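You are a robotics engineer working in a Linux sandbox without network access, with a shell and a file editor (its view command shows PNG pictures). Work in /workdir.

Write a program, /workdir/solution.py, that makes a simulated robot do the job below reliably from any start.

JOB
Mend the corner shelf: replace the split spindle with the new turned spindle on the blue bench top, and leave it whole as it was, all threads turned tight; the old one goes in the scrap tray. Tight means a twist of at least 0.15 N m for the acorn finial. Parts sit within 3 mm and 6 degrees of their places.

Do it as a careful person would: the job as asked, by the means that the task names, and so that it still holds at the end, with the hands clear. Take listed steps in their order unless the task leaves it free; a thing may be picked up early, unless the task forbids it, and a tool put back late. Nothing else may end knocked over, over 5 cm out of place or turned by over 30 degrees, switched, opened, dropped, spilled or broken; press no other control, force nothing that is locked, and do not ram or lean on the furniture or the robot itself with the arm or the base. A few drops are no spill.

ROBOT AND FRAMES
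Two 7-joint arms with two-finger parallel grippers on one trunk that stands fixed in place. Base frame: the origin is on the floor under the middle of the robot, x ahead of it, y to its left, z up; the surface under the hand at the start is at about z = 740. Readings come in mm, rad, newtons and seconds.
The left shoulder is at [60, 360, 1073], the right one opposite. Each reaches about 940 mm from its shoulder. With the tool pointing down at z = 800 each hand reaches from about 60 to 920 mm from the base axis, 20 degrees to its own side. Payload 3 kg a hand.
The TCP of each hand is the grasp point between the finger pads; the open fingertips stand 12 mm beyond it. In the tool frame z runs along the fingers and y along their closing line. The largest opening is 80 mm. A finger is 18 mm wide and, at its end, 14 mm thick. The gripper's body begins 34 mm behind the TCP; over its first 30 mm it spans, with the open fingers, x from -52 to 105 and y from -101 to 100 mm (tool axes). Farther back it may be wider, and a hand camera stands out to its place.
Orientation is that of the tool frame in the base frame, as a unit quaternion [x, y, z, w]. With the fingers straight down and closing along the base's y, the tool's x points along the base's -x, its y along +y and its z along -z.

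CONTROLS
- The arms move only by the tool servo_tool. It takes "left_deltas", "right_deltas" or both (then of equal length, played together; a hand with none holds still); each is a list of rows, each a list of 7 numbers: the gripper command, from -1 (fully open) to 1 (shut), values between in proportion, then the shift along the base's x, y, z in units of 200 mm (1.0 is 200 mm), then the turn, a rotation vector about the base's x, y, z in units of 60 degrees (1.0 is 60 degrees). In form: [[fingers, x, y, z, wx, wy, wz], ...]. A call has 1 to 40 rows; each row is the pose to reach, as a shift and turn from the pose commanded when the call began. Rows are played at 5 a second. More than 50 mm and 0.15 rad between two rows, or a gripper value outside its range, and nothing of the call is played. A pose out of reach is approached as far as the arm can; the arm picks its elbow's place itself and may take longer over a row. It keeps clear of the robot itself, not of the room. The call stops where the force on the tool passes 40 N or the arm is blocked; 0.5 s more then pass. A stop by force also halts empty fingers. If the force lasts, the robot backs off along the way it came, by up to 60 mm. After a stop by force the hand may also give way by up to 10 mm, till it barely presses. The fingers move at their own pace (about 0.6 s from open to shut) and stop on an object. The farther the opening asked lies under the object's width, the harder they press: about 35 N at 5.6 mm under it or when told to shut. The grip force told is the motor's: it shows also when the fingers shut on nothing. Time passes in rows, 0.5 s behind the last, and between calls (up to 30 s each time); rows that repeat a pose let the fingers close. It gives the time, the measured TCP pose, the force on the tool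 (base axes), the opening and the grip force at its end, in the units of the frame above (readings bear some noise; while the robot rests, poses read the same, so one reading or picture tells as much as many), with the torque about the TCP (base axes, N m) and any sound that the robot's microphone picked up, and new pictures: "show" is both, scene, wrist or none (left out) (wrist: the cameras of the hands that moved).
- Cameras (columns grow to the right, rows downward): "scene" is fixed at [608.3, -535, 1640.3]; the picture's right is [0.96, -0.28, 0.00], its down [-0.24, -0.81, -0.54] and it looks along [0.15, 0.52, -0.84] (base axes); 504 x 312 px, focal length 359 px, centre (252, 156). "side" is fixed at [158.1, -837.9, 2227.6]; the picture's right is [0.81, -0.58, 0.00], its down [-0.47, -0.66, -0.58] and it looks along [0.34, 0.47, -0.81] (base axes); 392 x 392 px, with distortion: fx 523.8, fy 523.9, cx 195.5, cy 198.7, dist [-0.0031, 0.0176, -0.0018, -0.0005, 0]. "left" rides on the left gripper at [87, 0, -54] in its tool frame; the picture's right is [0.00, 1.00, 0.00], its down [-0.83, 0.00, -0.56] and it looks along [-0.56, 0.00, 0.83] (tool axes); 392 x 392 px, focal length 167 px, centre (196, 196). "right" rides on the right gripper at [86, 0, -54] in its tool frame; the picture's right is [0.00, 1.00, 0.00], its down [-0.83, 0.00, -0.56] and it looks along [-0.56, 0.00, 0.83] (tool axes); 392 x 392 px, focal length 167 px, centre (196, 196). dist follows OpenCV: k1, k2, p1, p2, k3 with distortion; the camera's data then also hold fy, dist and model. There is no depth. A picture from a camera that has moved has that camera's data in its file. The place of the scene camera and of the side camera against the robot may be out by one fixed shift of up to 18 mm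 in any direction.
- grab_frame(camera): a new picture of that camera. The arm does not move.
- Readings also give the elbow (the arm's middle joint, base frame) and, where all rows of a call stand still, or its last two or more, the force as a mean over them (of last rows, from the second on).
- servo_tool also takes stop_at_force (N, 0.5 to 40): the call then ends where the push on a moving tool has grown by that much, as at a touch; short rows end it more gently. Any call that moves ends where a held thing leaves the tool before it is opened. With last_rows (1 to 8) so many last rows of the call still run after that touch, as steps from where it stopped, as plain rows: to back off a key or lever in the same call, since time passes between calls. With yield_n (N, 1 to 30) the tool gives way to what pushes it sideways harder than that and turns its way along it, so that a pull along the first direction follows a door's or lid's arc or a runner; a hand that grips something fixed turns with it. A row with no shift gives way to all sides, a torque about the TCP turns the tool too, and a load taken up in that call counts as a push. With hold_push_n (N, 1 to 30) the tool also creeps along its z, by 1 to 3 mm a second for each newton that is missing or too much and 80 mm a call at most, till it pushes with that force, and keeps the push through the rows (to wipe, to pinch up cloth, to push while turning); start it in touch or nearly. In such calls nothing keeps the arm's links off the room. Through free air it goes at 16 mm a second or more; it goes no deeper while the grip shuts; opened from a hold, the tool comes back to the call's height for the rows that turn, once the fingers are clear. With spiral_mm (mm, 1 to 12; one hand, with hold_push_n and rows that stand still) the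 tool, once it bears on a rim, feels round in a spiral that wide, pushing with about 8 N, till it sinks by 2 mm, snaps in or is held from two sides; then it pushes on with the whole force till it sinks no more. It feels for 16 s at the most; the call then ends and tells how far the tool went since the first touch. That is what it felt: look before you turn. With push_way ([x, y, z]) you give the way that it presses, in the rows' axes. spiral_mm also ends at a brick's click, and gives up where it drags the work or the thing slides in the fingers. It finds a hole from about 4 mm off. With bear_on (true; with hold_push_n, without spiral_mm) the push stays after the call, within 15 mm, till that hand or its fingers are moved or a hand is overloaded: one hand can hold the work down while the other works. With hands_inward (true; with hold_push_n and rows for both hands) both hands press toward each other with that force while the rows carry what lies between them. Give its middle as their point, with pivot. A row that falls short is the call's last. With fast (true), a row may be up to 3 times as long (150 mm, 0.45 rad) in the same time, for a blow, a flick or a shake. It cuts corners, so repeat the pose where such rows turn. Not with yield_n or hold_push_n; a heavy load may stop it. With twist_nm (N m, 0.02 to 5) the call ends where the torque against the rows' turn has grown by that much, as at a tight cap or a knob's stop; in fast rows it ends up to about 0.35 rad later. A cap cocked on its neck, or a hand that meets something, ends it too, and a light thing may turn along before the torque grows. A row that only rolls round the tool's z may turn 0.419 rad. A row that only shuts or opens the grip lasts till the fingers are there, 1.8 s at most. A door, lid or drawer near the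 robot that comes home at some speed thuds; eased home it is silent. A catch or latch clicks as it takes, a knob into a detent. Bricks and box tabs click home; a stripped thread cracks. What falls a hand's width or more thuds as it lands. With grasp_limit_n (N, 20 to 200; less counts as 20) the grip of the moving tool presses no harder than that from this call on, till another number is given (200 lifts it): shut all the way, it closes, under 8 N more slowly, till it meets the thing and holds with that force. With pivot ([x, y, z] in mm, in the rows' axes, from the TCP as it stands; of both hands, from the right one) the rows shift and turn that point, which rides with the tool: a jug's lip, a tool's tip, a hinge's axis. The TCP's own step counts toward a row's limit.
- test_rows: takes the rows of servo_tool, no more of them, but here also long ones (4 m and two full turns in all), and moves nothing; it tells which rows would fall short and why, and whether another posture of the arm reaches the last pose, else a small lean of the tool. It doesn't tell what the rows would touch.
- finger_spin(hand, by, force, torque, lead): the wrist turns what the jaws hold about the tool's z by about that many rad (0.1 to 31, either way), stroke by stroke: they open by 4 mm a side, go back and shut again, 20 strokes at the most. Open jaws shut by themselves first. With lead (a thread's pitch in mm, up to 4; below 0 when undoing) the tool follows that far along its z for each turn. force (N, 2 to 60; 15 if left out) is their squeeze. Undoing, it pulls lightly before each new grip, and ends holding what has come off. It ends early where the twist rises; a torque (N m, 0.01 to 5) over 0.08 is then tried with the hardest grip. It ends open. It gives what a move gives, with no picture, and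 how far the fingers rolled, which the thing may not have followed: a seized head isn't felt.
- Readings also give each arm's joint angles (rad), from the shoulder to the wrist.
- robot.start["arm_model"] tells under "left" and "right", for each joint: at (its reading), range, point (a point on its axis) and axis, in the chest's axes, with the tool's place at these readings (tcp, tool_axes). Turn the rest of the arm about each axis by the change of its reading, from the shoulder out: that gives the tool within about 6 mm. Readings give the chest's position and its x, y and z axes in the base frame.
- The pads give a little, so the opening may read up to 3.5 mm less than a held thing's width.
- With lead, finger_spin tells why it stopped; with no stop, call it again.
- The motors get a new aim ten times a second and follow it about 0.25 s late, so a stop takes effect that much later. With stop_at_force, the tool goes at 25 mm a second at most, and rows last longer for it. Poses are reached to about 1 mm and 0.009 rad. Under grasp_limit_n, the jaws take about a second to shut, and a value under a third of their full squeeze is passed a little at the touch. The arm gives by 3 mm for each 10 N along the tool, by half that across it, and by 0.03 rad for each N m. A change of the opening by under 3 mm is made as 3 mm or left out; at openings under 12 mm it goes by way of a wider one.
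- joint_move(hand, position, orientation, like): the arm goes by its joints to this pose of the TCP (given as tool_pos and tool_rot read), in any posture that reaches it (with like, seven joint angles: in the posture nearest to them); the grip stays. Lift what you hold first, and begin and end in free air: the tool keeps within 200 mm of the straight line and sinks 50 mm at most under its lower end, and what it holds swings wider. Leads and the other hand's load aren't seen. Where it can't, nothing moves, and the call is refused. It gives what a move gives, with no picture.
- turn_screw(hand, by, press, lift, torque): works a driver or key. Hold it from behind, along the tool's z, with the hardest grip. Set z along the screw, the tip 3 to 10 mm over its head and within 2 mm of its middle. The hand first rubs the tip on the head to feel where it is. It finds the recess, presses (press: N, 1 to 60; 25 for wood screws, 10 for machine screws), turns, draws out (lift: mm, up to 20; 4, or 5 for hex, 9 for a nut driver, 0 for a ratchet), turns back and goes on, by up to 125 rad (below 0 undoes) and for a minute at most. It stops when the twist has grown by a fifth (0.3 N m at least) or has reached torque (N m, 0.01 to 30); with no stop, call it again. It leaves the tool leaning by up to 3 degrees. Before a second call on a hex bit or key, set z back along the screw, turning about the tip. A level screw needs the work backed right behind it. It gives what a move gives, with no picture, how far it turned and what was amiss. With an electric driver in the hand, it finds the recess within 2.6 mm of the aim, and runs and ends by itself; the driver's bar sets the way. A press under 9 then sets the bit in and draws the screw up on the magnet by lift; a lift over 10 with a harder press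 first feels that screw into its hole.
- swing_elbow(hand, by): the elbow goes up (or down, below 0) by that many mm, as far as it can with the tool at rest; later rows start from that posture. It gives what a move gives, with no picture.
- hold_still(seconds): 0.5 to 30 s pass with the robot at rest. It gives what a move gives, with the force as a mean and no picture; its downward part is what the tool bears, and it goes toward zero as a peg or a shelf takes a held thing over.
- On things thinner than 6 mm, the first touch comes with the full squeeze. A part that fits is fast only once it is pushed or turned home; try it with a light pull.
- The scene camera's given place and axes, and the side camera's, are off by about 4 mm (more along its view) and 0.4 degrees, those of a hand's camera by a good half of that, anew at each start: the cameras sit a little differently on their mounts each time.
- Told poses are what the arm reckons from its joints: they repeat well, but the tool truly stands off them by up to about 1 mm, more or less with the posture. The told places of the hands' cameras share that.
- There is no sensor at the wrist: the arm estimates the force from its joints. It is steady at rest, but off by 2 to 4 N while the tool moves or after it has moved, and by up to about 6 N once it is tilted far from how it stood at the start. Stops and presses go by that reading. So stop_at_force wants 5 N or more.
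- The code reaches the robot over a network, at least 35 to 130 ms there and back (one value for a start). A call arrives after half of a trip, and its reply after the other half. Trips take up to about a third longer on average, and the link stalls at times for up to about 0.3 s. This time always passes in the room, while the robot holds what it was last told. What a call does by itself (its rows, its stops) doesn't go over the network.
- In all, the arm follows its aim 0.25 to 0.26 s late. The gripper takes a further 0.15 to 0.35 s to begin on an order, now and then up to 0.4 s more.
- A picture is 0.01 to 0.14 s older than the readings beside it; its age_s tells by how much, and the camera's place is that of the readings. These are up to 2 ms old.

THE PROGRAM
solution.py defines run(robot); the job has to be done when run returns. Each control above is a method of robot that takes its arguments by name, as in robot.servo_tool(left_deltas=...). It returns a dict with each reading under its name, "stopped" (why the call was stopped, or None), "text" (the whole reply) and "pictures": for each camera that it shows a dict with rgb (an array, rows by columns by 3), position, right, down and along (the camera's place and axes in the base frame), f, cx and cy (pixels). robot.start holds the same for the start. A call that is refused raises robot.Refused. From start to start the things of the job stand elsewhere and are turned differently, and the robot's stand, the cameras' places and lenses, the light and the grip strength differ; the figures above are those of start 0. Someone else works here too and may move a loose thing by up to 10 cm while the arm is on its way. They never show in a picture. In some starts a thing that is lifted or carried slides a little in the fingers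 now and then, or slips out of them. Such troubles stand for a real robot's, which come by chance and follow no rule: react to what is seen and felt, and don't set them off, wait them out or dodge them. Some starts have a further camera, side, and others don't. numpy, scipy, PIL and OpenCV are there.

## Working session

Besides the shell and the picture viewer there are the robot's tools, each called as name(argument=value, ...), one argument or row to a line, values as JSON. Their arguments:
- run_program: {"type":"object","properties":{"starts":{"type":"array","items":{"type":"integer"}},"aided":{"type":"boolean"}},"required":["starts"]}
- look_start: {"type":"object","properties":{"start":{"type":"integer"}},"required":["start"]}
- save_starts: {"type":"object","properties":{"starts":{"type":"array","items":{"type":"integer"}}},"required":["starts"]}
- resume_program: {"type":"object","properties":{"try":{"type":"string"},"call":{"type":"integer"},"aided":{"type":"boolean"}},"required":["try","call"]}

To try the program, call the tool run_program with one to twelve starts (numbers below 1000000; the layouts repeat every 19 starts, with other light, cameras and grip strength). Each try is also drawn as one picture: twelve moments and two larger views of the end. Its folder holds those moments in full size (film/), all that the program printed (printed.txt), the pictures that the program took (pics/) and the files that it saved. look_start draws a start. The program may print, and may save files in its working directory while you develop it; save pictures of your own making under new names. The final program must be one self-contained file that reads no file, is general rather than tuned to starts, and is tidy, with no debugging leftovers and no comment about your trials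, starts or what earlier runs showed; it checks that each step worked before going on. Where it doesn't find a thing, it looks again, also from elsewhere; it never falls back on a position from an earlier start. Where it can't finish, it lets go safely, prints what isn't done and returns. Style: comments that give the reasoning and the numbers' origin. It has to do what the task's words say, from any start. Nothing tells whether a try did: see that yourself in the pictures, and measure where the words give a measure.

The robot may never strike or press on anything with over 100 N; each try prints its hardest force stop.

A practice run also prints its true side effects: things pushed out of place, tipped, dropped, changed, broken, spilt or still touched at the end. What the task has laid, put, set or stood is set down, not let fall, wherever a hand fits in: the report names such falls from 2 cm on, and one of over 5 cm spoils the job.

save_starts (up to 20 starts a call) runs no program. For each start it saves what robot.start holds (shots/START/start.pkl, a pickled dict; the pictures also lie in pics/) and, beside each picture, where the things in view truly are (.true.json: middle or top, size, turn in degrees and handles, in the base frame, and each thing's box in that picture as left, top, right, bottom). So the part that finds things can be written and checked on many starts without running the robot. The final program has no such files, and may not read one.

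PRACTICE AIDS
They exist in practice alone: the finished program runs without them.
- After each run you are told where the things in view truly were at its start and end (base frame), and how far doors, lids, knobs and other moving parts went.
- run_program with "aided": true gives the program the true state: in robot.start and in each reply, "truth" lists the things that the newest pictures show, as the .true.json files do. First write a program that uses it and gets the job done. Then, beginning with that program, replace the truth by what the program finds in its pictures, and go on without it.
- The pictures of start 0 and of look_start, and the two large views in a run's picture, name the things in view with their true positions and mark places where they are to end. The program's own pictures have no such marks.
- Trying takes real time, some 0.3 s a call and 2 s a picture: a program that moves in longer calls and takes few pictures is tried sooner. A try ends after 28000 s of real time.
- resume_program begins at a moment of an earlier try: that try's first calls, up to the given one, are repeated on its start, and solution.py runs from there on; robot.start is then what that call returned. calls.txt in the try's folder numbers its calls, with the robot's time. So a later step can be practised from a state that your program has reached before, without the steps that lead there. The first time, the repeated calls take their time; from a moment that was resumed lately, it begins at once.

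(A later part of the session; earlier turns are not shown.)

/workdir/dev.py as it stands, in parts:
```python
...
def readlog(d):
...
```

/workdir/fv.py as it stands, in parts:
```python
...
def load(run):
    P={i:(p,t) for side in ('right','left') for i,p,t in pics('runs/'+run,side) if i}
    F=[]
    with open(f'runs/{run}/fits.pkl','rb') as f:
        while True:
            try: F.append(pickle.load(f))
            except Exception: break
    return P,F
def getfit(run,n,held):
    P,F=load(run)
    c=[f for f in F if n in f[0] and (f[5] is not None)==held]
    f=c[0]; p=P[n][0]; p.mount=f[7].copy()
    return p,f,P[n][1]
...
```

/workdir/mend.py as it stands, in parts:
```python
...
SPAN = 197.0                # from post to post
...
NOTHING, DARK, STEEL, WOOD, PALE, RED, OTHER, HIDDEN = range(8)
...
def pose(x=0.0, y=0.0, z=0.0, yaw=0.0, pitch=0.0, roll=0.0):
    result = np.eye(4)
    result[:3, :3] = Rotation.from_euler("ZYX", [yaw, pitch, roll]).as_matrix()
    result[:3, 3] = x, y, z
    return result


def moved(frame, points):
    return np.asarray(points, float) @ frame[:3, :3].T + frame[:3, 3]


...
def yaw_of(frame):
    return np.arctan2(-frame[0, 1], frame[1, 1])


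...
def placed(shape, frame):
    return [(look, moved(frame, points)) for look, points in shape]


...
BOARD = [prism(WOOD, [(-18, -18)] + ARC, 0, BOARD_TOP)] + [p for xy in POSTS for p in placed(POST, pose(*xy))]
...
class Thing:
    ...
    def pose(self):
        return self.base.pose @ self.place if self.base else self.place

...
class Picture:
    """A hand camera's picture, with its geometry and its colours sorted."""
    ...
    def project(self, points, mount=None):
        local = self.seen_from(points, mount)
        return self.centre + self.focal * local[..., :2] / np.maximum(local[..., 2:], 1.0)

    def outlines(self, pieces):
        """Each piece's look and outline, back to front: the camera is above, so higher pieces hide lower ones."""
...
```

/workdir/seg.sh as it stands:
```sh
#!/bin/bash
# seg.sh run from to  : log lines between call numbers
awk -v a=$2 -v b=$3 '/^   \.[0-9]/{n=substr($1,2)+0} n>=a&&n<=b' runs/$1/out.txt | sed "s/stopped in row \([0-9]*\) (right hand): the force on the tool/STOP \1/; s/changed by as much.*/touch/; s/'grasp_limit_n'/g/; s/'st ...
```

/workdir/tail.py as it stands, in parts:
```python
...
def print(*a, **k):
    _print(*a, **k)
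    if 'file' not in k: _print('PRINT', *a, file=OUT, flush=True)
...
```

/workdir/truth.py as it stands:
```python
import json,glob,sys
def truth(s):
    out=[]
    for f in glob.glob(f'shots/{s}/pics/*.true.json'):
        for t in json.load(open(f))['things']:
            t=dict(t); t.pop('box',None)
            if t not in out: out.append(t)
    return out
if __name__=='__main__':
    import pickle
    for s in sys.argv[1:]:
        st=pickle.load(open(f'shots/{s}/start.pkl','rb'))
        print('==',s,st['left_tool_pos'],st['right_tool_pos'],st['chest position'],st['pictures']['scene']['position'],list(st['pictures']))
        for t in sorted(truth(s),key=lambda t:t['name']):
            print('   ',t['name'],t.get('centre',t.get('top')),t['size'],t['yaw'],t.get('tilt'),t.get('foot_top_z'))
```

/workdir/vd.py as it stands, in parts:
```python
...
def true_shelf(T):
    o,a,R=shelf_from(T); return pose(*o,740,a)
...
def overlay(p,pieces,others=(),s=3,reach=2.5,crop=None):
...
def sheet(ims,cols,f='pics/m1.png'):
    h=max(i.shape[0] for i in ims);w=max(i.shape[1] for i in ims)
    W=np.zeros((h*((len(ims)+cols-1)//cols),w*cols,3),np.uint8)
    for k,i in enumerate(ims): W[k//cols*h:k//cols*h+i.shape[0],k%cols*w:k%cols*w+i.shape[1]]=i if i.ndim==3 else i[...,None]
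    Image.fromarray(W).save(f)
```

```bash
cd /workdir && ./seg.sh 026_start0 273 345 200
```

```text
 .273 535s r 8 [760.5, -142.6, 850.5] q3 -0.082 q7 1.717 F [-0.3, -0.4, -0.2] w 0.0 24.5 {saf: 6} STOP 8 touch
STEP 11 call 273 real 577: fit the upper rail
 .274 536s r 1 [760.5, -142.7, 850.6] q3 -0.082 q7 1.717 F [-0.2, -0.5, 0.0] w 22.1 0.1 {g: 200} 
 .275 537s r 2 [759.6, -142.6, 868.6] q3 -0.086 q7 1.719 F [-0.6, -1.4, 0.7] w 22.1 0.1 
 .276 540s r 13 [562.4, 75.7, 869.2] q3 0.222 q7 0.826 F [0.8, -0.1, -2.4] w 22.1 0.0 
 fit@277 rail 0.96 [568.84 75.32 740.22 179.89] err (([0.82, 0.28, 0.22]), 'tilt', 0.2, 0) 
 .278 542s r 4 [562.9, 75.7, 803.8] q3 0.194 q7 0.841 F [0.3, -0.5, -0.4] w 22.1 0.0 
 fit@279 rail 0.95 [569.29 75.45 740.22 179.92] err (([1.28, 0.42, 0.22]), 'tilt', 0.2, 0) 
 .280 543s r 1 [562.6, 74.8, 804.2] q3 0.194 q7 0.84 F [0.0, -0.5, -0.2] w 45.9 0.0 {g: 200} 
 .281 546s r 10 [562.8, 75.2, 756.4] q3 0.173 q7 0.85 F [-0.6, -0.8, -0.5] w 45.9 0.0 {saf: 6} 
 .282 547s r 2 [563.9, 74.9, 756.4] q3 0.173 q7 0.848 F [-0.5, -0.2, -0.7] w 45.9 0.0 
 .283 548s r 2 [563.2, 76.0, 755.4] q3 0.175 q7 0.846 F [-0.1, -0.6, -0.9] w 45.9 0.0 
 .284 549s r 2 [563.0, 75.3, 756.5] q3 0.173 q7 0.85 F [-0.3, -1.3, -1.1] w 45.9 0.1 
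 .285 550s r 1 [563.0, 75.4, 756.8] q3 0.173 q7 0.848 F [0.2, -0.7, -0.5] w 23.8 35.5 {g: 200} 
 .286 552s r 4 [563.0, 75.2, 768.9] q3 0.178 q7 0.845 F [0.2, -0.7, -2.7] w 23.8 35.4 
 inhand@287 upper gallery rail [-97. 0.8 7.9] tilt 0
 fit@287 held rail 0.03 [-6.17 0.31 16.61] err (([-92.78, -0.5 , 0.3 ]), 'tilt', 0.4, 0) 
 fit@287 held rail 0.0 [-2.29 0. 12.28] err (([-96.73, -0.81, 4.61]), 'tilt', 0.1, 0) 
 fit@287 held rail 0.0 [-4.29 0. 12.28] err (([-94.73, -0.81, 4.62]), 'tilt', 0.1, 0) 
 fit@287 held rail 0.0 [-6.29 0. 12.28] err (([-92.73, -0.81, 4.62]), 'tilt', 0.1, 0) 
 fit@287 held rail 0.0 [-8.29 0. 12.27] err (([-90.73, -0.81, 4.62]), 'tilt', 0.1, 0) 
 fit@287 held rail 0.0 [-10.29 0. 12.27] err (([-88.73, -0.81, 4.63]), 'tilt', 0.1, 0) 
 fit@287 held rail 0.02 [-2.47 -1.06 16.82] err (([-96.63, -1.88, 0.06]), 'tilt', 0.7, 0) 
 fit@287 held rail 0.02 [-4.47 -1.13 16.82] err (([-94.63, -1.95, 0.06]), 'tilt', 0.7, 0) 
 fit@287 held rail 0.02 [-6.47 -1.06 16.78] err (([-92.64, -1.87, 0.1 ]), 'tilt', 0.7, 0) 
 fit@287 held rail 0.02 [-8.47 -1.13 16.77] err (([-90.63, -1.94, 0.11]), 'tilt', 0.7, 0) 
 fit@287 held rail 0.0 [-10.38 -0.36 16.46] err (([-88.67, -1.18, 0.43]), 'tilt', 0.4, 0) 
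 fit@287 held rail 0.05 [-2.24 -0.51 21.22] err (([-96.75, -1.33, -4.32]), 'tilt', 0.1, 0) 
 fit@287 held rail 0.04 [-4.26 -0.48 21.08] err (([-94.73, -1.3 , -4.18]), 'tilt', 0.1, 0) 
 fit@287 held rail 0.05 [-6.26 -0.45 21.01] err (([-92.73, -1.27, -4.11]), 'tilt', 0.1, 0) 
 fit@287 held rail 0.05 [-8.28 -0.42 20.94] err (([-90.73, -1.24, -4.04]), 'tilt', 0.1, 0) 
 fit@287 held rail 0.05 [-10.24 -0.52 21.32] err (([-88.75, -1.35, -4.41]), 'tilt', 0.1, 0) 
 .288 554s r 4 [562.7, 75.4, 788.7] q3 0.185 q7 0.84 F [0.1, -0.6, -2.5] w 23.8 35.0 
 .289 556s r 5 [562.7, 75.8, 873.4] q3 0.213 q7 0.819 F [0.8, 0.1, -1.0] w 23.8 35.0 
 .290 558s r 11 [550.5, -269.4, 873.5] q3 0.134 q7 0.126 F [1.3, -1.5, -0.5] w 23.8 35.5 
 .291 560s r 4 [666.7, -256.8, 873.1] q3 0.154 q7 0.122 F [0.8, -1.1, -0.9] w 23.8 34.8 
 inhand@292 upper gallery rail [-96.9 0.3 11.5] tilt 2
 fit@292 shelf 0.96 [ 770.53 -244.7 740. 96.01] err [0.35 1.14 0.15] 
 fit@292 held rail 0.16 [-6.75 0.27 16.57] err (([-91.74, -9.97, 3.52]), 'tilt', 1.4, 2) 
 fit@292 held rail 0.08 [-0.77 0.19 11.97] err (([-97.42, -10.71, 8.15]), 'tilt', 0.6, 2) 
 fit@292 held rail 0.09 [-4.56 -0.97 12.39] err (([-93.74, -11.47, 7.69]), 'tilt', 1.0, 2) 
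 fit@292 held rail 0.19 [-7.66 -0.72 12.21] err (([-90.47, -10.87, 7.94]), 'tilt', 0.7, 2) 
 fit@292 held rail 0.21 [-7.68 -0.73 12.09] err (([-90.44, -10.88, 8.05]), 'tilt', 0.7, 2) 
 fit@292 held rail 0.17 [-9.56 -0.8 12.15] err (([-88.64, -10.75, 7.99]), 'tilt', 0.5, 2) 
 fit@292 held rail 0.09 [-3.91 -0.97 16.48] err (([-94.13, -11.49, 3.65]), 'tilt', 0.8, 2) 
 fit@292 held rail 0.12 [-3.2 -0.26 17.82] err (([-94.47, -10.81, 2.39]), 'tilt', 3.4, 2) 
 fit@292 held rail 0.23 [-6.54 -0.45 17.31] err (([-91.12, -10.63, 2.92]), 'tilt', 3.5, 2) 
 fit@292 held rail 0.18 [-8.67 -0.8 15.98] err (([-89.19, -10.79, 4.22]), 'tilt', 2.1, 2) 
 fit@292 held rail 0.14 [-9.22 -0.93 16. ] err (([-88.71, -10.86, 4.19]), 'tilt', 1.7, 2) 
 fit@292 held rail 0.1 [-3.09 0.34 20.27] err (([-95.26, -10.26, -0.17]), 'tilt', 0.7, 2) 
 fit@292 held rail 0.1 [-3.09 -0.11 20.74] err (([-95.1 , -10.7 , -0.62]), 'tilt', 0.5, 2) 
 fit@292 held rail 0.2 [-6.13 0.24 20.24] err (([-92.14, -10.02, -0.11]), 'tilt', 0.4, 2) 
 fit@292 held rail 0.23 [-8.32 1. 19.73] err (([-92.07, -9.24, -0.3 ]), 'tilt', 13.4, 2) 
 fit@292 held rail 0.24 [-8.39 1.14 19.17] err (([-91.96, -9.1 , 0.3 ]), 'tilt', 13.0, 2) 
 .293 562s r 2 [666.7, -255.5, 869.8] q3 0.148 q7 0.134 F [0.9, -1.4, -0.6] w 23.8 35.0 
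 .294 563s r 2 [666.3, -255.9, 869.3] q3 0.148 q7 0.133 F [0.1, -0.9, -0.7] w 23.8 35.0 
 .295 565s r 15 [665.6, -256.2, 859.4] q3 0.147 q7 0.133 F [0.8, -0.4, 0.8] w 23.8 35.5 {saf: 6} STOP 6 touch
 .296 567s r 11 [666.2, -255.6, 844.2] q3 0.14 q7 0.14 F [0.1, -1.1, 0.4] w 23.8 35.6 {saf: 6} STOP 10 touch
 .297 568s r 4 [666.2, -255.8, 844.1] q3 0.141 q7 0.136 F [0.3, -1.3, 0.8] w 23.8 35.2 {saf: 6} STOP 3 touch
 .298 570s r 1 [666.1, -255.7, 843.9] q3 0.138 q7 0.14 F [0.7, -0.9, -0.2] w 45.9 0.0 {g: 200} 
 .299 571s r 3 [666.0, -256.2, 869.8] q3 0.15 q7 0.124 F [1.4, -0.8, -0.7] w 45.9 0.2 
 .300 572s r 1 [666.1, -255.9, 869.8] q3 0.147 q7 0.131 F [1.0, -1.2, -1.1] w 0.0 26.6 {g: 200} 
 .301 574s r 12 [667.0, -255.7, 859.0] q3 0.143 q7 0.134 F [0.7, -0.1, -0.1] w 0.0 26.0 {saf: 6} STOP 9 touch
 .302 576s r 7 [666.8, -255.8, 858.9] q3 0.143 q7 0.134 F [0.4, 0.3, -0.9] w 0.0 25.8 {saf: 6} STOP 4 touch
PRINT Trying to fit the upper rail: the upper rail doesn't sit down on its posts
 .303 577s r 1 [666.8, -255.7, 859.0] q3 0.143 q7 0.134 F [0.3, 0.3, -1.3] w 22.1 0.1 {g: 200} 
 .304 578s r 2 [665.6, -255.6, 868.4] q3 0.145 q7 0.131 F [0.3, 0.8, -0.8] w 22.1 0.0 
 .305 580s r 1 [665.5, -255.6, 868.4] q3 0.145 q7 0.131 F [0.2, 0.7, -0.7] w 79.9 0.0 {g: 200} 
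 .306 583s r 13 [667.2, -231.0, 890.2] q3 -0.113 q7 1.567 F [-0.4, -0.9, -0.5] w 79.9 0.0 
 .308 586s r 13 [645.0, -259.3, 889.7] q3 0.129 q7 0.052 F [-0.1, 0.9, -1.1] w 79.9 0.0 
 .310 589s r 13 [675.3, -280.6, 890.5] q3 0.372 q7 -1.454 F [0.5, -0.8, -0.1] w 79.9 0.0 
 .312 592s r 13 [695.1, -250.5, 890.1] q3 0.635 q7 -2.848 F [0.4, -0.1, 0.3] w 79.9 0.2 
 fit@307 shelf 0.77 [ 770.58 -245.52 740. 96.03] err [0.37 0.29 0.18] 
 fit@307 block 0.83 [ 715.44 -359.46 740. -89.9 ] err (([ -5.56, -108.46, -1. ]), 'tilt', 0.0, 0) 
 fit@307 acorn 0.99 [550.33 -75.86 740.03 -16.39] err (([ 0.33, -0.91, 0.03]), 'tilt', 0.1, 0) 
 fit@307 acorn 0.91 [ 475.22 -150.06 740.02 55.55] err (([ 0.21, -0.02, 0.02]), 'tilt', 0.1, 0) 
 hunt@307 upper rail 0.56 [ 748.08 -246.45 840.88 -173.6 ] err (([-18.39, -1.88, -3.59]), 'tilt', 9.8, 10) 11s
 .314 605s r 3 [769.5, -242.8, 889.8] q3 0.581 q7 -2.883 F [0.8, -0.3, 0.4] w 79.9 0.0 
 .316 608s r 13 [748.4, -271.7, 890.1] q3 0.316 q7 -1.449 F [1.3, 0.6, -1.0] w 79.9 0.1 
 .318 612s r 13 [720.3, -251.2, 889.7] q3 0.052 q7 0.016 F [1.9, -1.1, -0.2] w 79.9 0.0 
 .320 615s r 13 [740.6, -221.8, 890.1] q3 -0.22 q7 1.506 F [-0.1, -1.9, 0.3] w 79.9 0.0 
 fit@315 shelf 0.75 [ 770.61 -245.59 740. 96.12] err [0.31 0.11 0.27] 
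 fit@315 block 0.86 [ 715.69 -359.57 740. -89.82] err (([ -5.31, -108.57, -1. ]), 'tilt', 0.0, 0) 
 hunt@315 upper rail 0.9 [ 767.05 -244.45 844.23 -173.65] err (([ 0.55, 0.26, -0.24]), 'tilt', 9.8, 10) 11s
 .322 628s r 2 [740.6, -221.7, 905.3] q3 -0.22 q7 1.503 F [0.8, 0.1, -0.5] w 79.9 0.0 
 .323 631s r 14 [758.6, -245.4, 906.6] q3 0.042 q7 0.087 F [0.5, -1.0, -0.2] w 79.9 0.0 
 fit@324 rail 0.82 [ 766.92 -244.43 844.23 -173.68] err (([ 0.43, 0.29, -0.24]), 'tilt', 9.8, 10) 
 .325 632s r 1 [758.6, -245.3, 906.7] q3 0.042 q7 0.089 F [0.5, -1.0, -0.2] w 45.9 0.0 {g: 200} 
 .326 635s r 10 [758.0, -244.9, 859.1] q3 0.038 q7 0.093 F [0.7, -0.9, -0.4] w 45.9 0.0 {saf: 6} 
 .327 636s r 2 [758.0, -245.0, 859.0] q3 0.038 q7 0.093 F [0.8, -1.0, -0.6] w 45.9 0.1 
 .328 637s r 2 [758.9, -246.2, 859.1] q3 0.035 q7 0.094 F [1.3, -0.7, -0.8] w 45.9 0.0 
 .329 638s r 2 [758.1, -245.1, 859.2] q3 0.042 q7 0.089 F [1.2, -1.5, -1.3] w 45.9 0.0 
 .330 640s r 1 [758.2, -245.3, 859.1] q3 0.038 q7 0.091 F [1.1, -1.6, -1.6] w 23.8 35.1 {g: 200} 
 .331 641s r 4 [758.1, -244.6, 870.7] q3 0.04 q7 0.093 F [-0.3, -1.0, -1.5] w 23.8 34.9 
 inhand@332 upper gallery rail [-3.9 0. 6.5] tilt 10
 fit@332 held rail 0.98 [-6.22 0.03 15.85] err (([ 0.4 , 0.02, -0.33]), 'tilt', 9.9, 10) 
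 .333 643s r 4 [758.1, -244.7, 890.6] q3 0.042 q7 0.091 F [-0.8, -1.0, -0.6] w 23.8 35.0 
 .334 644s r 4 [666.4, -256.5, 873.2] q3 0.054 q7 0.082 F [1.5, 0.3, -1.6] w 23.8 34.7 
 inhand@335 upper gallery rail [-3.7 0.1 7.2] tilt 0
 fit@335 shelf 0.99 [ 770.39 -245.94 740. 96.23] err [-0. -0.38 0.37] 
 fit@335 held rail 0.87 [-6.53 -0.04 15.6 ] err (([ 0.83, -0.05, 0.57]), 'tilt', 0.2, 0) 
 .336 645s r 2 [666.2, -257.8, 868.7] q3 0.052 q7 0.082 F [0.7, 0.7, -0.3] w 23.8 35.2 
 .337 646s r 2 [666.3, -257.7, 868.3] q3 0.047 q7 0.098 F [0.3, -0.2, 0.0] w 23.8 34.8 
 .338 647s r 2 [665.4, -256.8, 868.5] q3 0.052 q7 0.082 F [-0.1, 0.2, -0.9] w 23.8 35.3 
 .339 650s r 14 [666.2, -256.7, 839.7] q3 0.054 q7 0.079 F [0.8, -1.1, -1.0] w 23.8 35.3 {saf: 6} STOP 14 touch
 .340 652s r 3 [666.3, -256.4, 835.5] q3 0.051 q7 0.084 F [0.1, -1.5, 4.5] w 23.8 35.5 {saf: 6} 
 .341 653s r 1 [665.6, -256.5, 834.1] q3 0.051 q7 0.087 F [1.6, -0.7, -0.6] w 45.9 0.1 {g: 200} 
 .342 654s r 3 [665.6, -256.8, 860.2] q3 0.052 q7 0.084 F [0.6, -0.7, -0.2] w 45.9 0.1 
 .343 655s r 1 [665.6, -256.8, 860.1] q3 0.052 q7 0.084 F [0.5, -0.7, -0.3] w 0.0 25.2 {g: 200} 
 .344 658s r 7 [666.0, -256.7, 850.3] q3 0.051 q7 0.084 F [0.2, -0.3, 0.4] w 0.0 24.9 {saf: 6} STOP 7 touch
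STEP 12 call 344 real 744: fit the first finial
 .345 659s r 1 [665.9, -256.7, 850.4] q3 0.051 q7 0.084 F [-0.1, 0.1, 0.3] w 22.1 0.1 {g: 200} 
```

```bash
cd /workdir && cat fv.py && cat vd.py && cat dev.py && python fv.py 026_start0:279,026_start0:287h,026_start0:436,026_start0:438
```

```text
"view logged fits: fv.py run:n[h] ..."
from vd import *
import pickle,sys,functools
@functools.lru_cache(None)
def load(run):
    P={i:(p,t) for side in ('right','left') for i,p,t in pics('runs/'+run,side) if i}
    F=[]
    with open(f'runs/{run}/fits.pkl','rb') as f:
        while True:
            try: F.append(pickle.load(f))
            except Exception: break
    return P,F
def getfit(run,n,held):
    P,F=load(run)
    c=[f for f in F if n in f[0] and (f[5] is not None)==held]
    f=c[0]; p=P[n][0]; p.mount=f[7].copy()
    return p,f,P[n][1]
if __name__=='__main__':
    ims=[]
    for a in sys.argv[1:]:
        run,ns=a.split(':')
        for n in ns.split(','):
            held=n.endswith('h'); raw=n.endswith('r'); n=int(n.rstrip('hr'))
            if raw: ims.append(cv2.resize(load(run)[0][n][0].rgb.astype(np.uint8),None,fx=2,fy=2,interpolation=cv2.INTER_CUBIC)); continue
            p,f,t=getfit(run,n,held); big=np.ptp(points_of(f[1]),axis=0).max()>100
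            ims.append(overlay(p,placed(f[1],f[8]),f[3],s=(4 if held and not big else 2),crop=(146,246,190,335) if held and not big else None))
    sheet(ims,min(len(ims),2000//max(i.shape[1] for i in ims)))
from mend import *
import mend
from dev import readlog
from dims import shelf_from
from PIL import Image
np.set_printoptions(precision=2,suppress=True,linewidth=200)
def pics(d,side='right',mount=None):
    "list of (call index, Picture, truth)"
    out=[]; mount=np.zeros(6) if mount is None else mount
    for i,(n,k,v) in enumerate(readlog(d)):
        if side+'_tool_pos' in v: last=v
        if side in (v.get('pictures') or {}):
            T=np.eye(4); T[:3,:3]=Rotation.from_quat(last[side+'_tool_rot']).as_matrix(); T[:3,3]=last[side+'_tool_pos']
            out.append((i,Picture(v['pictures'][side],T,last[side+'_grip_width'],mount),v.get('truth')))
    return out
def true_shelf(T):
    o,a,R=shelf_from(T); return pose(*o,740,a)
def whole(fin=(0,1,2),rails=(0,1),sp=range(6)):
    s=list(mend.BOARD)
    for i in sp: s+=placed(mend.SPINDLE,pose(*SOCKETS[i],12))
    if 0 in rails: s+=placed(mend.LOWER_RAIL,pose(SPAN/2,0,80))
    if 1 in rails: s+=placed(mend.UPPER_RAIL,pose(0,SPAN/2,80,np.pi/2))
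    for i in fin: s+=placed(mend.FINIAL,pose(*POSTS[i],98))
    return s
def diff(A,B):
    c=[65,65,0]; return np.r_[(moved(A,c)-moved(B,c))[:2],np.degrees(wrapped(yaw_of(A)-yaw_of(B)))]
def overlay(p,pieces,others=(),s=3,reach=2.5,crop=None):
    im=cv2.resize(p.rgb.astype(np.uint8),None,fx=s,fy=s,interpolation=cv2.INTER_CUBIC)
    hid=cv2.resize(p.hidden.astype(np.uint8),None,fx=s,fy=s); im[hid>0]=im[hid>0]*0.7+[40,0,40]
    P,N,F,D=p.edges(pieces,list(others),reach)
    for a,b,d in zip(p.project(P),F,D):
        e=np.linalg.norm(a-b); col=(255,0,255) if not d else (0,255,0) if e<0.5 else (255,255,0) if e<1.2 else (255,0,0)
        a=(a+.5)*s; b=a+((b+.5)*s-a)*3
        cv2.line(im,tuple(a.astype(int)),tuple((b if d else a).astype(int)),col,1)
    if crop: im=im[crop[2]*s:crop[3]*s,crop[0]*s:crop[1]*s]
    return im
def sheet(ims,cols,f='pics/m1.png'):
    h=max(i.shape[0] for i in ims);w=max(i.shape[1] for i in ims)
    W=np.zeros((h*((len(ims)+cols-1)//cols),w*cols,3),np.uint8)
    for k,i in enumerate(ims): W[k//cols*h:k//cols*h+i.shape[0],k%cols*w:k%cols*w+i.shape[1]]=i if i.ndim==3 else i[...,None]
    Image.fromarray(W).save(f)
import numpy as np, os, pickle, time
from scipy.spatial.transform import Rotation as Rot
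np.set_printoptions(precision=2,suppress=True,linewidth=200)
DOWN=Rot.from_quat([0,1,0,0])
def rz(a): return Rot.from_euler('z',a)
def down(a): return rz(a)*DOWN
STD=('clock','left_','right_','chest','right joints','left joints')
def extra(r): return ' | '.join(l for l in r['text'].split('\n') if not l.startswith(STD))
class H:
    def __init__(s,robot,side):
        s.r=robot;s.side=side;s.last=robot.start
        if side+'_tool_pos' not in s.last: s.last=robot.hold_still(seconds=0.5)
        s.g=1 if s.last[side+'_gripper_force']>3 else max(-1,1-s.w/40)
        s.sync()
    def sync(s): s.cp=s.p; s.cR=s.R
    @property
    def p(s): return np.array(s.last[s.side+'_tool_pos'])
    @property
    def w(s): return s.last[s.side+'_grip_width']
    @property
    def R(s): return Rot.from_quat(s.last[s.side+'_tool_rot'])
    @property
    def yaw(s): return (s.R*DOWN.inv()).as_euler('zyx')[0]
    def rep(s,tag):
        L=s.last
        print(f"{L['clock']:.1f} {tag} p",s.p,'e',s.p-s.cp,1000*(s.R*s.cR.inv()).as_rotvec().round(4),'yaw %.1f'%np.degrees(s.yaw),'F',L[s.side+'_ft_force'],'T',L[s.side+'_wrist_torque'],'w',s.w,L[s.side+'_gripper_force'],L['stopped'] or '',extra(L))
    def move(s,p=None,R=None,step=40,hold=0,w=None,rstep=0.14,tag='move',**kw):
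        R=s.cR if R is None else R
        p=s.cp if p is None else np.array(p,float)
        if w is not None: s.g=float(np.clip(1-w/40,-1,1))
        d=p-s.cp; w=(R*s.cR.inv()).as_rotvec()
        n=int(max(1,np.ceil(np.linalg.norm(d)/step),np.ceil(np.linalg.norm(w)/rstep)))
        rows=[[s.g,*(d*(i+1)/n/200),*(w*(i+1)/n/np.radians(60))] for i in range(n)]
        rows=[[float(x) for x in r] for r in rows]; rows+=[rows[-1]]*hold
        s.last=s.r.servo_tool(**{s.side+'_deltas':rows},**kw)
        s.cp=p;s.cR=R
        s.rep(tag)
        if s.last['stopped'] or 'hold_push_n' in kw or 'yield_n' in kw: s.sync()
        return s.last
    def by(s,d,**k): return s.move(s.cp+np.array(d),**k)
    def call(s,name,**kw):
        s.last=getattr(s.r,name)(**kw); s.rep(name)
        if name!='hold_still': s.sync()
        return s.last
    def shot(s,cam=None):
        r=s.r.grab_frame(camera=cam or s.side); return r
def things(r,name): return [t for t in r['truth'] if t['name'].startswith(name)]
def show(r,*names):
    for n in names:
        for t in things(r,n): print('      ',t['name'],t.get('centre'),t['yaw'],t.get('tilt'),t.get('foot_top_z'),{k:v for k,v in t.items() if k not in('name','centre','yaw','tilt','foot_top_z','size','box')} or '')
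class Rec:
    "robot wrapper that logs every reply"
    def __init__(s,r):
        s._r=r; s.start=r.start; s.Refused=r.Refused; s._f=open('log.pkl','wb'); s._put('start',{},r.start)
    def _put(s,n,k,v):
        import cv2
        v=dict(v)
        if v.get('pictures'):
            v['pictures']={c:{**p,'rgb':cv2.imencode('.png',p['rgb'])[1]} for c,p in v['pictures'].items()}
        pickle.dump((n,k,v),s._f); s._f.flush()
    def __getattr__(s,n):
        def f(**k):
            v=getattr(s._r,n)(**k); s._put(n,k,v); return v
        return f
def readlog(d):
    import cv2
    out=[]
    with open(d+'/log.pkl','rb') as f:
        while True:
            try: n,k,v=pickle.load(f)
            except Exception: break
            for p in (v.get('pictures') or {}).values(): p['rgb']=cv2.imdecode(p['rgb'],1)
            out.append((n,k,v))
    return out
def quiet():
    import sys
    sys.stdout=open('out.txt','w',buffering=1)
def near(r,p,name='acorn'):
    t=min(things(r,name),key=lambda t:np.linalg.norm(np.array(t['centre'])-p)); g=(things(r,'gall') or [{}])[0]
    print('     ',name,t['centre'],t['yaw'],t['tilt'],t['foot_top_z'],g.get('centre'),g.get('yaw'),g.get('tilt'))
def rows(h,seq,tag='rows',**kw):
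    "seq: (width, dz, dyaw)"
    R=[[float(np.clip(1-w/40,-1,1)),0,0,float(z/200),0,0,float(a/np.radians(60))] for w,z,a in seq]
    h.last=h.r.servo_tool(**{h.side+'_deltas':R},**kw)
    h.cp=h.cp+[0,0,seq[-1][1]]; h.cR=rz(seq[-1][2])*h.cR; h.g=R[-1][0]
    h.rep(tag)
    if h.last['stopped']: h.sync()Traceback (most recent call last):
  File "/workdir/fv.py", line 21, in <module>
    run,ns=a.split(':')
    ^^^^^^
ValueError: too many values to unpack (expected 2)
```

```bash
cd /workdir && python fv.py 026_start0:279,287h,436,438
```

```text
(no output)
```

View /workdir/pics/m1.png

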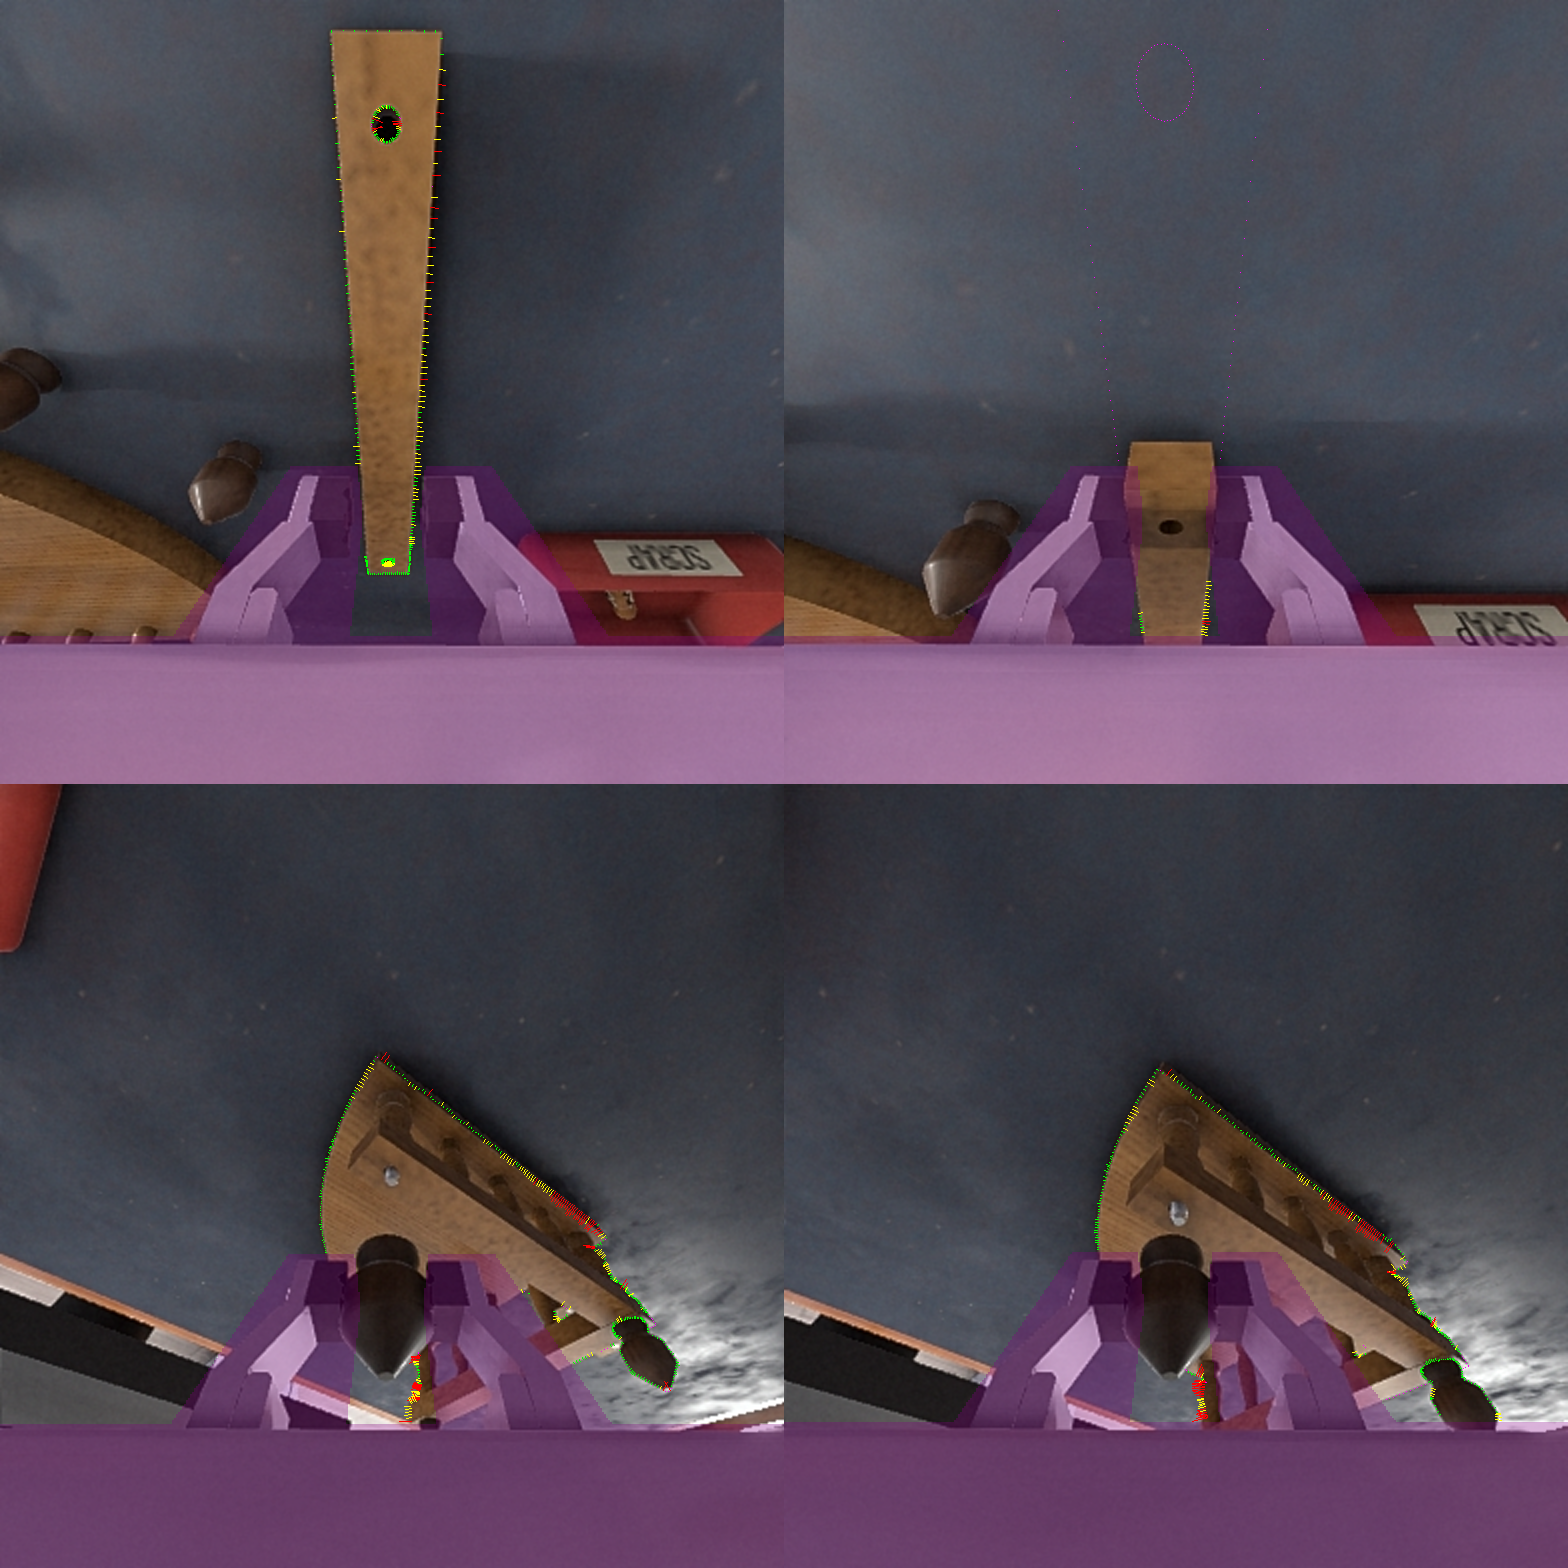

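```bash
cd /workdir && cat > t15.py <<'E'
from fv import *
ims=[]
for n in (436,438):
    p,f,t=getfit('026_start0',n,False)
    W=pose(769.65,-246.55,740,np.radians(95.99))
    print('start',f[2][:3,3],np.degrees(yaw_of(f[2])),'mount',f[7]*[1,1,1,1e3,1e3,1e3])
    for S in (W,f[8]):
        print(p.project(moved(S,[(SPAN,0,105),(SPAN,0,98)])))
        s=5;crop=(150,345,120,310)
        im=overlay(p,placed(f[1],S),f[3],s=s,reach=5)
        for look,o in p.outlines(placed(f[1],S)):
            if look==STEEL or np.ptp(o,axis=0).max()>100: cv2.polylines(im,[np.round((p.project(o)+.5)*s).astype(np.int32)],True,(0,200,255),1)
        ims.append(im[crop[2]*s:crop[3]*s,crop[0]*s:crop[1]*s])
sheet(ims[2:],2)
E
python t15.py
```

```text
start [ 769.22 -246.46  740.  ] 96.35119589418467 mount [-1.25 -3.09  2.66 -2.38 -0.56  5.11]
[[194.47 197.94]
 [194.57 193.51]]
[[192.96 201.13]
 [193.12 196.64]]
start [ 769.46 -247.6   740.  ] 96.9418208349588 mount [-1.25 -3.09  2.66 -2.38 -0.56  5.11]
[[195.41 216.74]
 [195.42 210.67]]
[[193.23 222.09]
 [193.34 215.92]]
```

View /workdir/pics/m1.png

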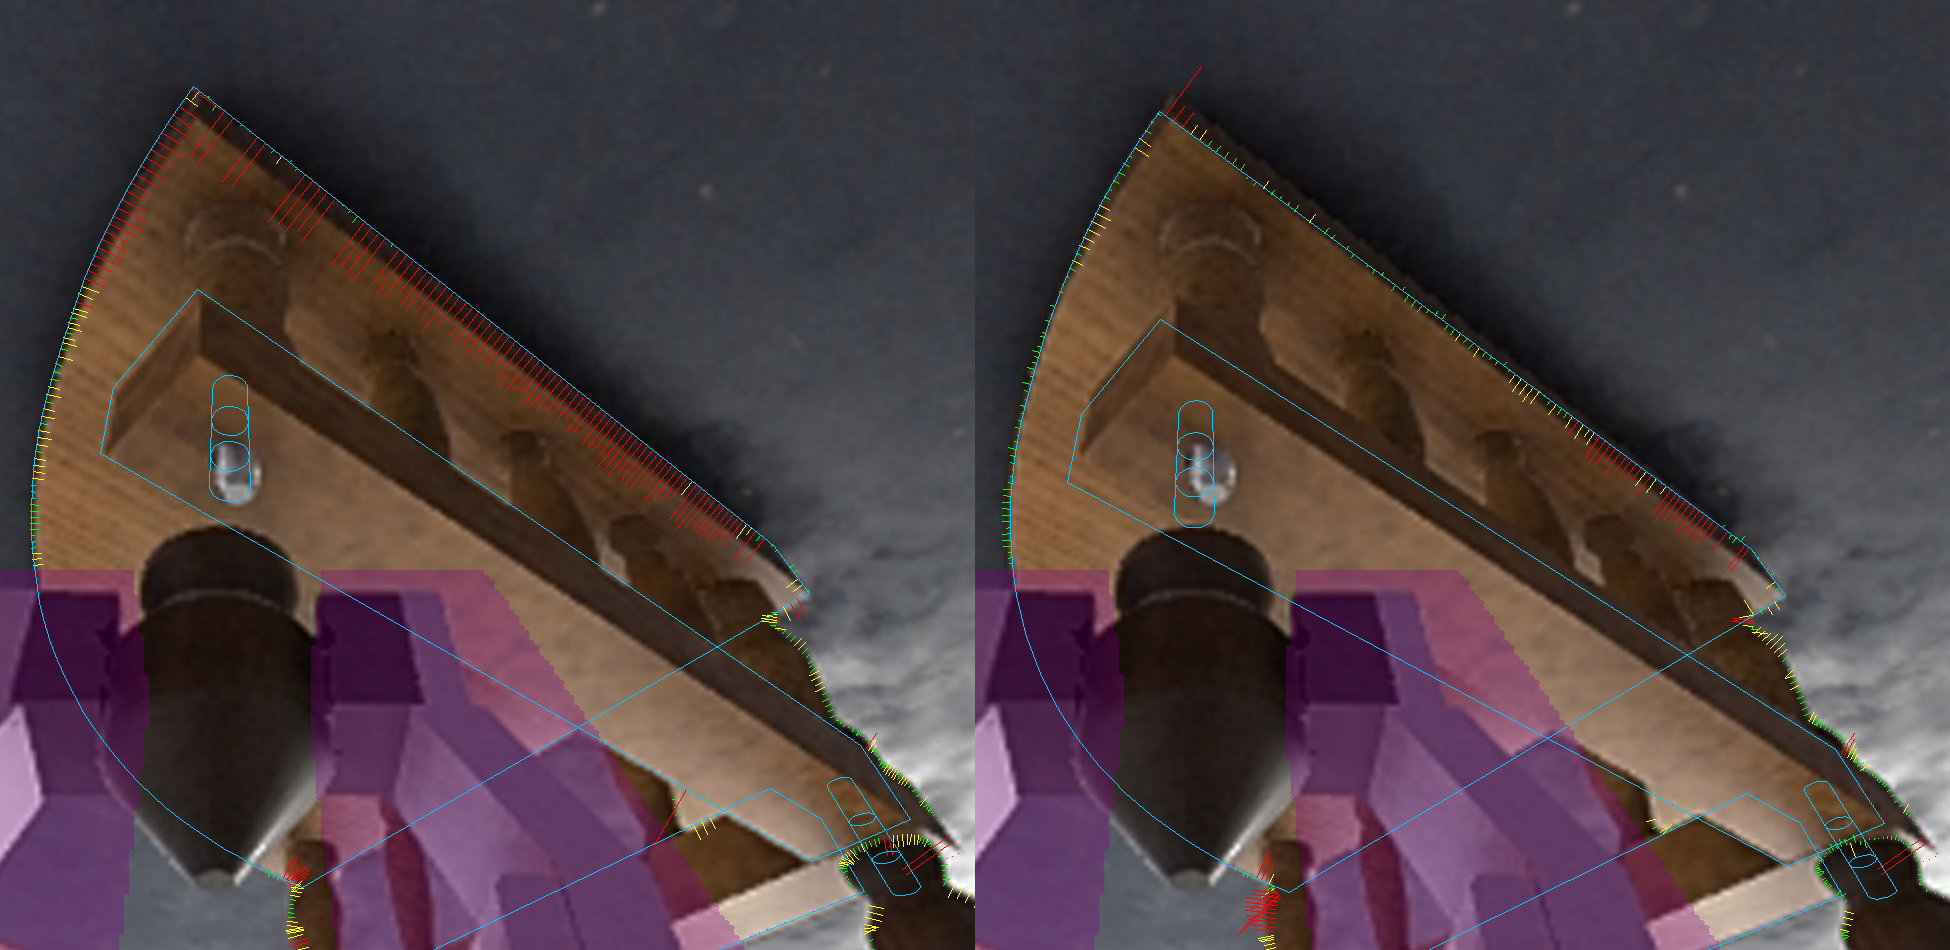

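```bash
cd /workdir && ls -d runs/*/ | while read d; do [ -f $d/fits.pkl ] && echo -n "$(basename $d):$(grep -c 'fit@.* shelf' $d/out.txt) "; done; echo; cat dims.py | head -30; cat > t16.py <<'E'
"dataset of single-picture shelf fits with truth"
from fv import *
import glob,os
D=[]
for d in sorted(glob.glob('runs/*/fits.pkl')):
    run=d.split('/')[1]
    try: P,F=load(run)
    except Exception as e: print(run,e); continue
    log=readlog('runs/'+run)
    for f in F:
        ns,shape,start,others,freedom,axes,k,mount,W,m=f
        if len(ns)!=1 or axes is not None or len(shape[0][1])!=len(BOARD[0][1]) or freedom[2]: continue
        if ns[0] not in P: continue
        p,t=P[ns[0]]
        try: S=true_shelf(t)
        except Exception: continue
        D.append(dict(run=run,n=ns[0],shot=log[ns[0]][2]['pictures']['right'],tool=p.tool,w=[v for _,_,v in log[:ns[0]] if 'right_grip_width' in v][-1]['right_grip_width'],mount=mount,shape=shape,others=others,start=start,W=W,m=m,S=S,truth=t))
    load.cache_clear()
pickle.dump(D,open('shelf_fits.pkl','wb')); print(len(D))
E
time python t16.py
```

```text
015_start0:14 015_start1:9 015_start5:12 016_start1:11 017_start40:22 017_start41:8 017_start42:6 017_start44:17 017_start45:5 017_start48:8 017_start51:0 017_start52:11 017_start53:10 017_start54:17 017_start55:23 017_start62:5 019_start41:23 019_start62:29 022_start48:5 022_start52:8 023_start41:8 024_start51:11 024_start53:18 025_start51:43 025_start53:49 026_start0:39 026_start3:24 
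from dev import *
from truth import truth
import glob
def shelf_from(T):
    g=lambda n:[t for t in T if t['name'].startswith(n) and 'centre' in t]
    sh=g('gall')[0]; a=np.radians(sh['yaw']); R=np.array([[np.cos(a),-np.sin(a)],[np.sin(a),np.cos(a)]])
    o=np.array(sh['centre'][:2])-R@[101.5,101.5]
    nom=np.array([[0,0],[197,0],[0,197],[49.25,0],[98.5,0],[147.75,0],[0,49.25],[0,98.5],[0,147.75]])
    P=[];Q=[]
    for t in g('acorn')+g('turned')+g('split'):
        l=R.T@(np.array(t['centre'][:2])-o); d=np.linalg.norm(nom-l,axis=1)
        if d.min()<5 and t['centre'][2] in(790,857): P.append(t['centre'][:2]);Q.append(nom[d.argmin()])
    P.append(sh['centre'][:2]);Q.append([101.25,101.25])
    P=np.array(P);Q=np.array(Q);p=P-P.mean(0);q=Q-Q.mean(0)
    if len(P)>3: a=np.arctan2((q[:,0]*p[:,1]-q[:,1]*p[:,0]).sum(),(p*q).sum())
    R=np.array([[np.cos(a),-np.sin(a)],[np.sin(a),np.cos(a)]])
    return P.mean(0)-R@Q.mean(0),a,R
if __name__=='__main__':
    Ts=[truth(s) for s in range(19)]+[readlog(d)[0][2]['truth'] for d in glob.glob('runs/009*')]
    acc={}
    for T in Ts:
        o,a,R=shelf_from(T)
        for t in T:
            if 'centre' in t and t['centre'][2] in (790,793,829,857):
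                l=R.T@(np.array(t['centre'][:2])-o)
                acc.setdefault((t['name'],*np.round(l/49.25).astype(int).tolist()),[]).append(l)
    for k,v in sorted(acc.items()): print(k,np.mean(v,0),np.std(v,0),len(v))bash:  6116 Killed                     python t16.py

real	4m10.837s
user	0m19.790s
sys	1m26.366s
```

```bash
cd /workdir && free -g | head -2; df -h . | tail -1; cat > t16.py <<'E'
"dataset of single-picture fits with truth, one file per run"
from vd import *
import glob,os,pickle
os.makedirs('data',exist_ok=True)
def items(fn):
    with open(fn,'rb') as f:
        while True:
            try: yield pickle.load(f)
            except Exception: return
for d in sorted(glob.glob('runs/*/fits.pkl')):
    run=d.split('/')[1]
    if os.path.exists(f'data/{run}.pkl'): continue
    P={}
    for i,(n,k,v) in enumerate(items(f'runs/{run}/log.pkl')):
        if 'right_tool_pos' in v: last=v
        if i and 'right' in (v.get('pictures') or {}):
            T=np.eye(4); T[:3,:3]=Rotation.from_quat(last['right_tool_rot']).as_matrix(); T[:3,3]=last['right_tool_pos']
            P[i]=dict(shot=v['pictures']['right'],tool=T,w=last['right_grip_width'],truth=v.get('truth'))
    D=[];seen=set()
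    for ns,shape,start,others,freedom,axes,k,mount,W,m in items(d):
        key=(ns[0],axes is None,len(shape[0][1]))
        if len(ns)!=1 or ns[0] not in P or key in seen: continue
        seen.add(key)
        D.append(dict(run=run,n=ns[0],**P[ns[0]],mount=mount,shape=shape,others=others,start=start,W=W,m=m,freedom=freedom,axes=axes,k=k))
    pickle.dump(D,open(f'data/{run}.pkl','wb')); print(run,len(D),end='; ')
E
time python t16.py; du -sh data
cat > ds.py <<'E'
from vd import *
import glob,pickle
def data(pattern='*'):
    for fn in sorted(glob.glob(f'data/{pattern}.pkl')):
        yield from pickle.load(open(fn,'rb'))
def picture(d): return mend.Picture({**d['shot'],'rgb':cv2.imdecode(d['shot']['rgb'],1)},d['tool'],d['w'],d['mount'].copy())
def kind(shape):
    n=len(shape[0][1]); l=shape[0][0]
    size=np.ptp(shape[0][1],axis=0)
    if size[1]>200: return 'shelf'
    if size[0]>180: return 'rail'
    if size[0]>140: return 'tray'
    if size[0]>100: return 'block'
    return 'acorn' if size[0]>15 else 'spindle'
def shelves():
    for d in data():
        if kind(d['shape'])=='shelf' and not d['freedom'][2] and d['m']>0.6:
            try: d['S']=true_shelf(d['truth'])
            except Exception: continue
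            d['at']=moved(inv(d['S']),d['tool'][:3,3])
            if d['at'][2]<150 and min(d['at'][:2])<10: yield d
def werr(d,W): return moved(inv(d['tool']),moved(W,d['at']))[:2]
E
cat > t17.py <<'E'
from ds import *
R=[(np.linalg.norm(werr(d,d['W'])),d['run'],d['n'],d['at'].round(),werr(d,d['W']),round(d['m'],2),d['w']) for d in shelves()]
print(len(R),np.percentile([r[0] for r in R],[50,75,90,95,99]))
for r in sorted(R,key=lambda r:-r[0])[:25]: print(*r[1:])
E
python t17.py
```

```text
               total        used        free      shared  buff/cache   available
Mem:               3           0           3           0           0           3
/dev/vda        252G  3.3G   78G   5% /
015_start0 19; 015_start1 15; 015_start5 18; 016_start1 44; 017_start40 67; 017_start41 23; 017_start42 13; 017_start44 60; 017_start45 10; 017_start48 19; 017_start51 0; 017_start52 22; 017_start53 24; 017_start54 58; 017_start55 69; 017_start62 7; 019_start41 67; 019_start62 76; 022_start48 14; 022_start52 13; 023_start41 137; 024_start51 27; 024_start53 81; 025_start51 275; 025_start53 26; 026_start0 96; 026_start3 67; 304M	data
158 [0.86 1.18 2.07 2.48 4.72]
015_start0 24 [ -0.  74. 142.] [ 4.94 -1.32] 0.61 45.9
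026_start0 554 [198.   2. 140.] [-4.05 -2.92] 0.83 24.1
026_start0 438 [198.   3. 140.] [-3.83 -2.39] 0.84 24.1
016_start1 80 [  0.  93. 130.] [ 0.31 -2.69] 1.0 23.8
017_start53 22 [ -2.  69. 142.] [ 1.8  -1.94] 0.76 46.0
025_start53 34 [ -1.  70. 144.] [ 1.81 -1.91] 0.8 80.0
016_start1 6 [101.   0. 117.] [-2.35 -1.15] 0.85 36.7
016_start1 4 [101.   0. 129.] [-2.36 -1.05] 0.88 36.7
024_start53 21 [ -2.  71. 144.] [ 1.44 -2.01] 0.82 80.0
016_start1 166 [199.   0. 139.] [ 1.79 -1.58] 0.93 24.5
016_start1 134 [  2.   1. 138.] [ 0.6  -2.16] 0.99 24.8
019_start62 16 [ 70.   2. 142.] [-0.36 -2.16] 0.91 80.0
015_start1 128 [ 93.   1. 142.] [-2.17 -0.08] 0.99 46.1
017_start55 343 [196.  -1. 138.] [0.24 2.14] 0.95 24.5
017_start62 19 [ 70.   2. 143.] [-0.11 -2.1 ] 0.94 46.1
016_start1 60 [ 94.  -0. 131.] [-2.01  0.52] 0.96 23.8
019_start41 142 [ 93.   0. 142.] [1.7  1.18] 0.87 45.5
017_start54 228 [ -1.  91. 131.] [ 1.88 -0.27] 1.0 23.7
017_start44 275 [ -2.   1. 140.] [0.02 1.81] 0.92 24.2
017_start55 20 [  2.  71. 142.] [1.5  0.96] 0.86 46.0
019_start41 163 [ 97.   0. 116.] [1.61 0.4 ] 0.91 45.8
016_start1 43 [99.  1. 83.] [-1.    1.31] 0.79 14.0
015_start1 111 [ -0. 105. 142.] [0.44 1.53] 0.96 46.4
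019_start41 275 [ -2. 198. 139.] [0.56 1.47] 0.9 24.5
017_start54 130 [ 92.  -1. 141.] [ 0.75 -1.3 ] 0.99 45.9
real	0m2.529s
user	0m1.806s
sys	0m0.731s
```

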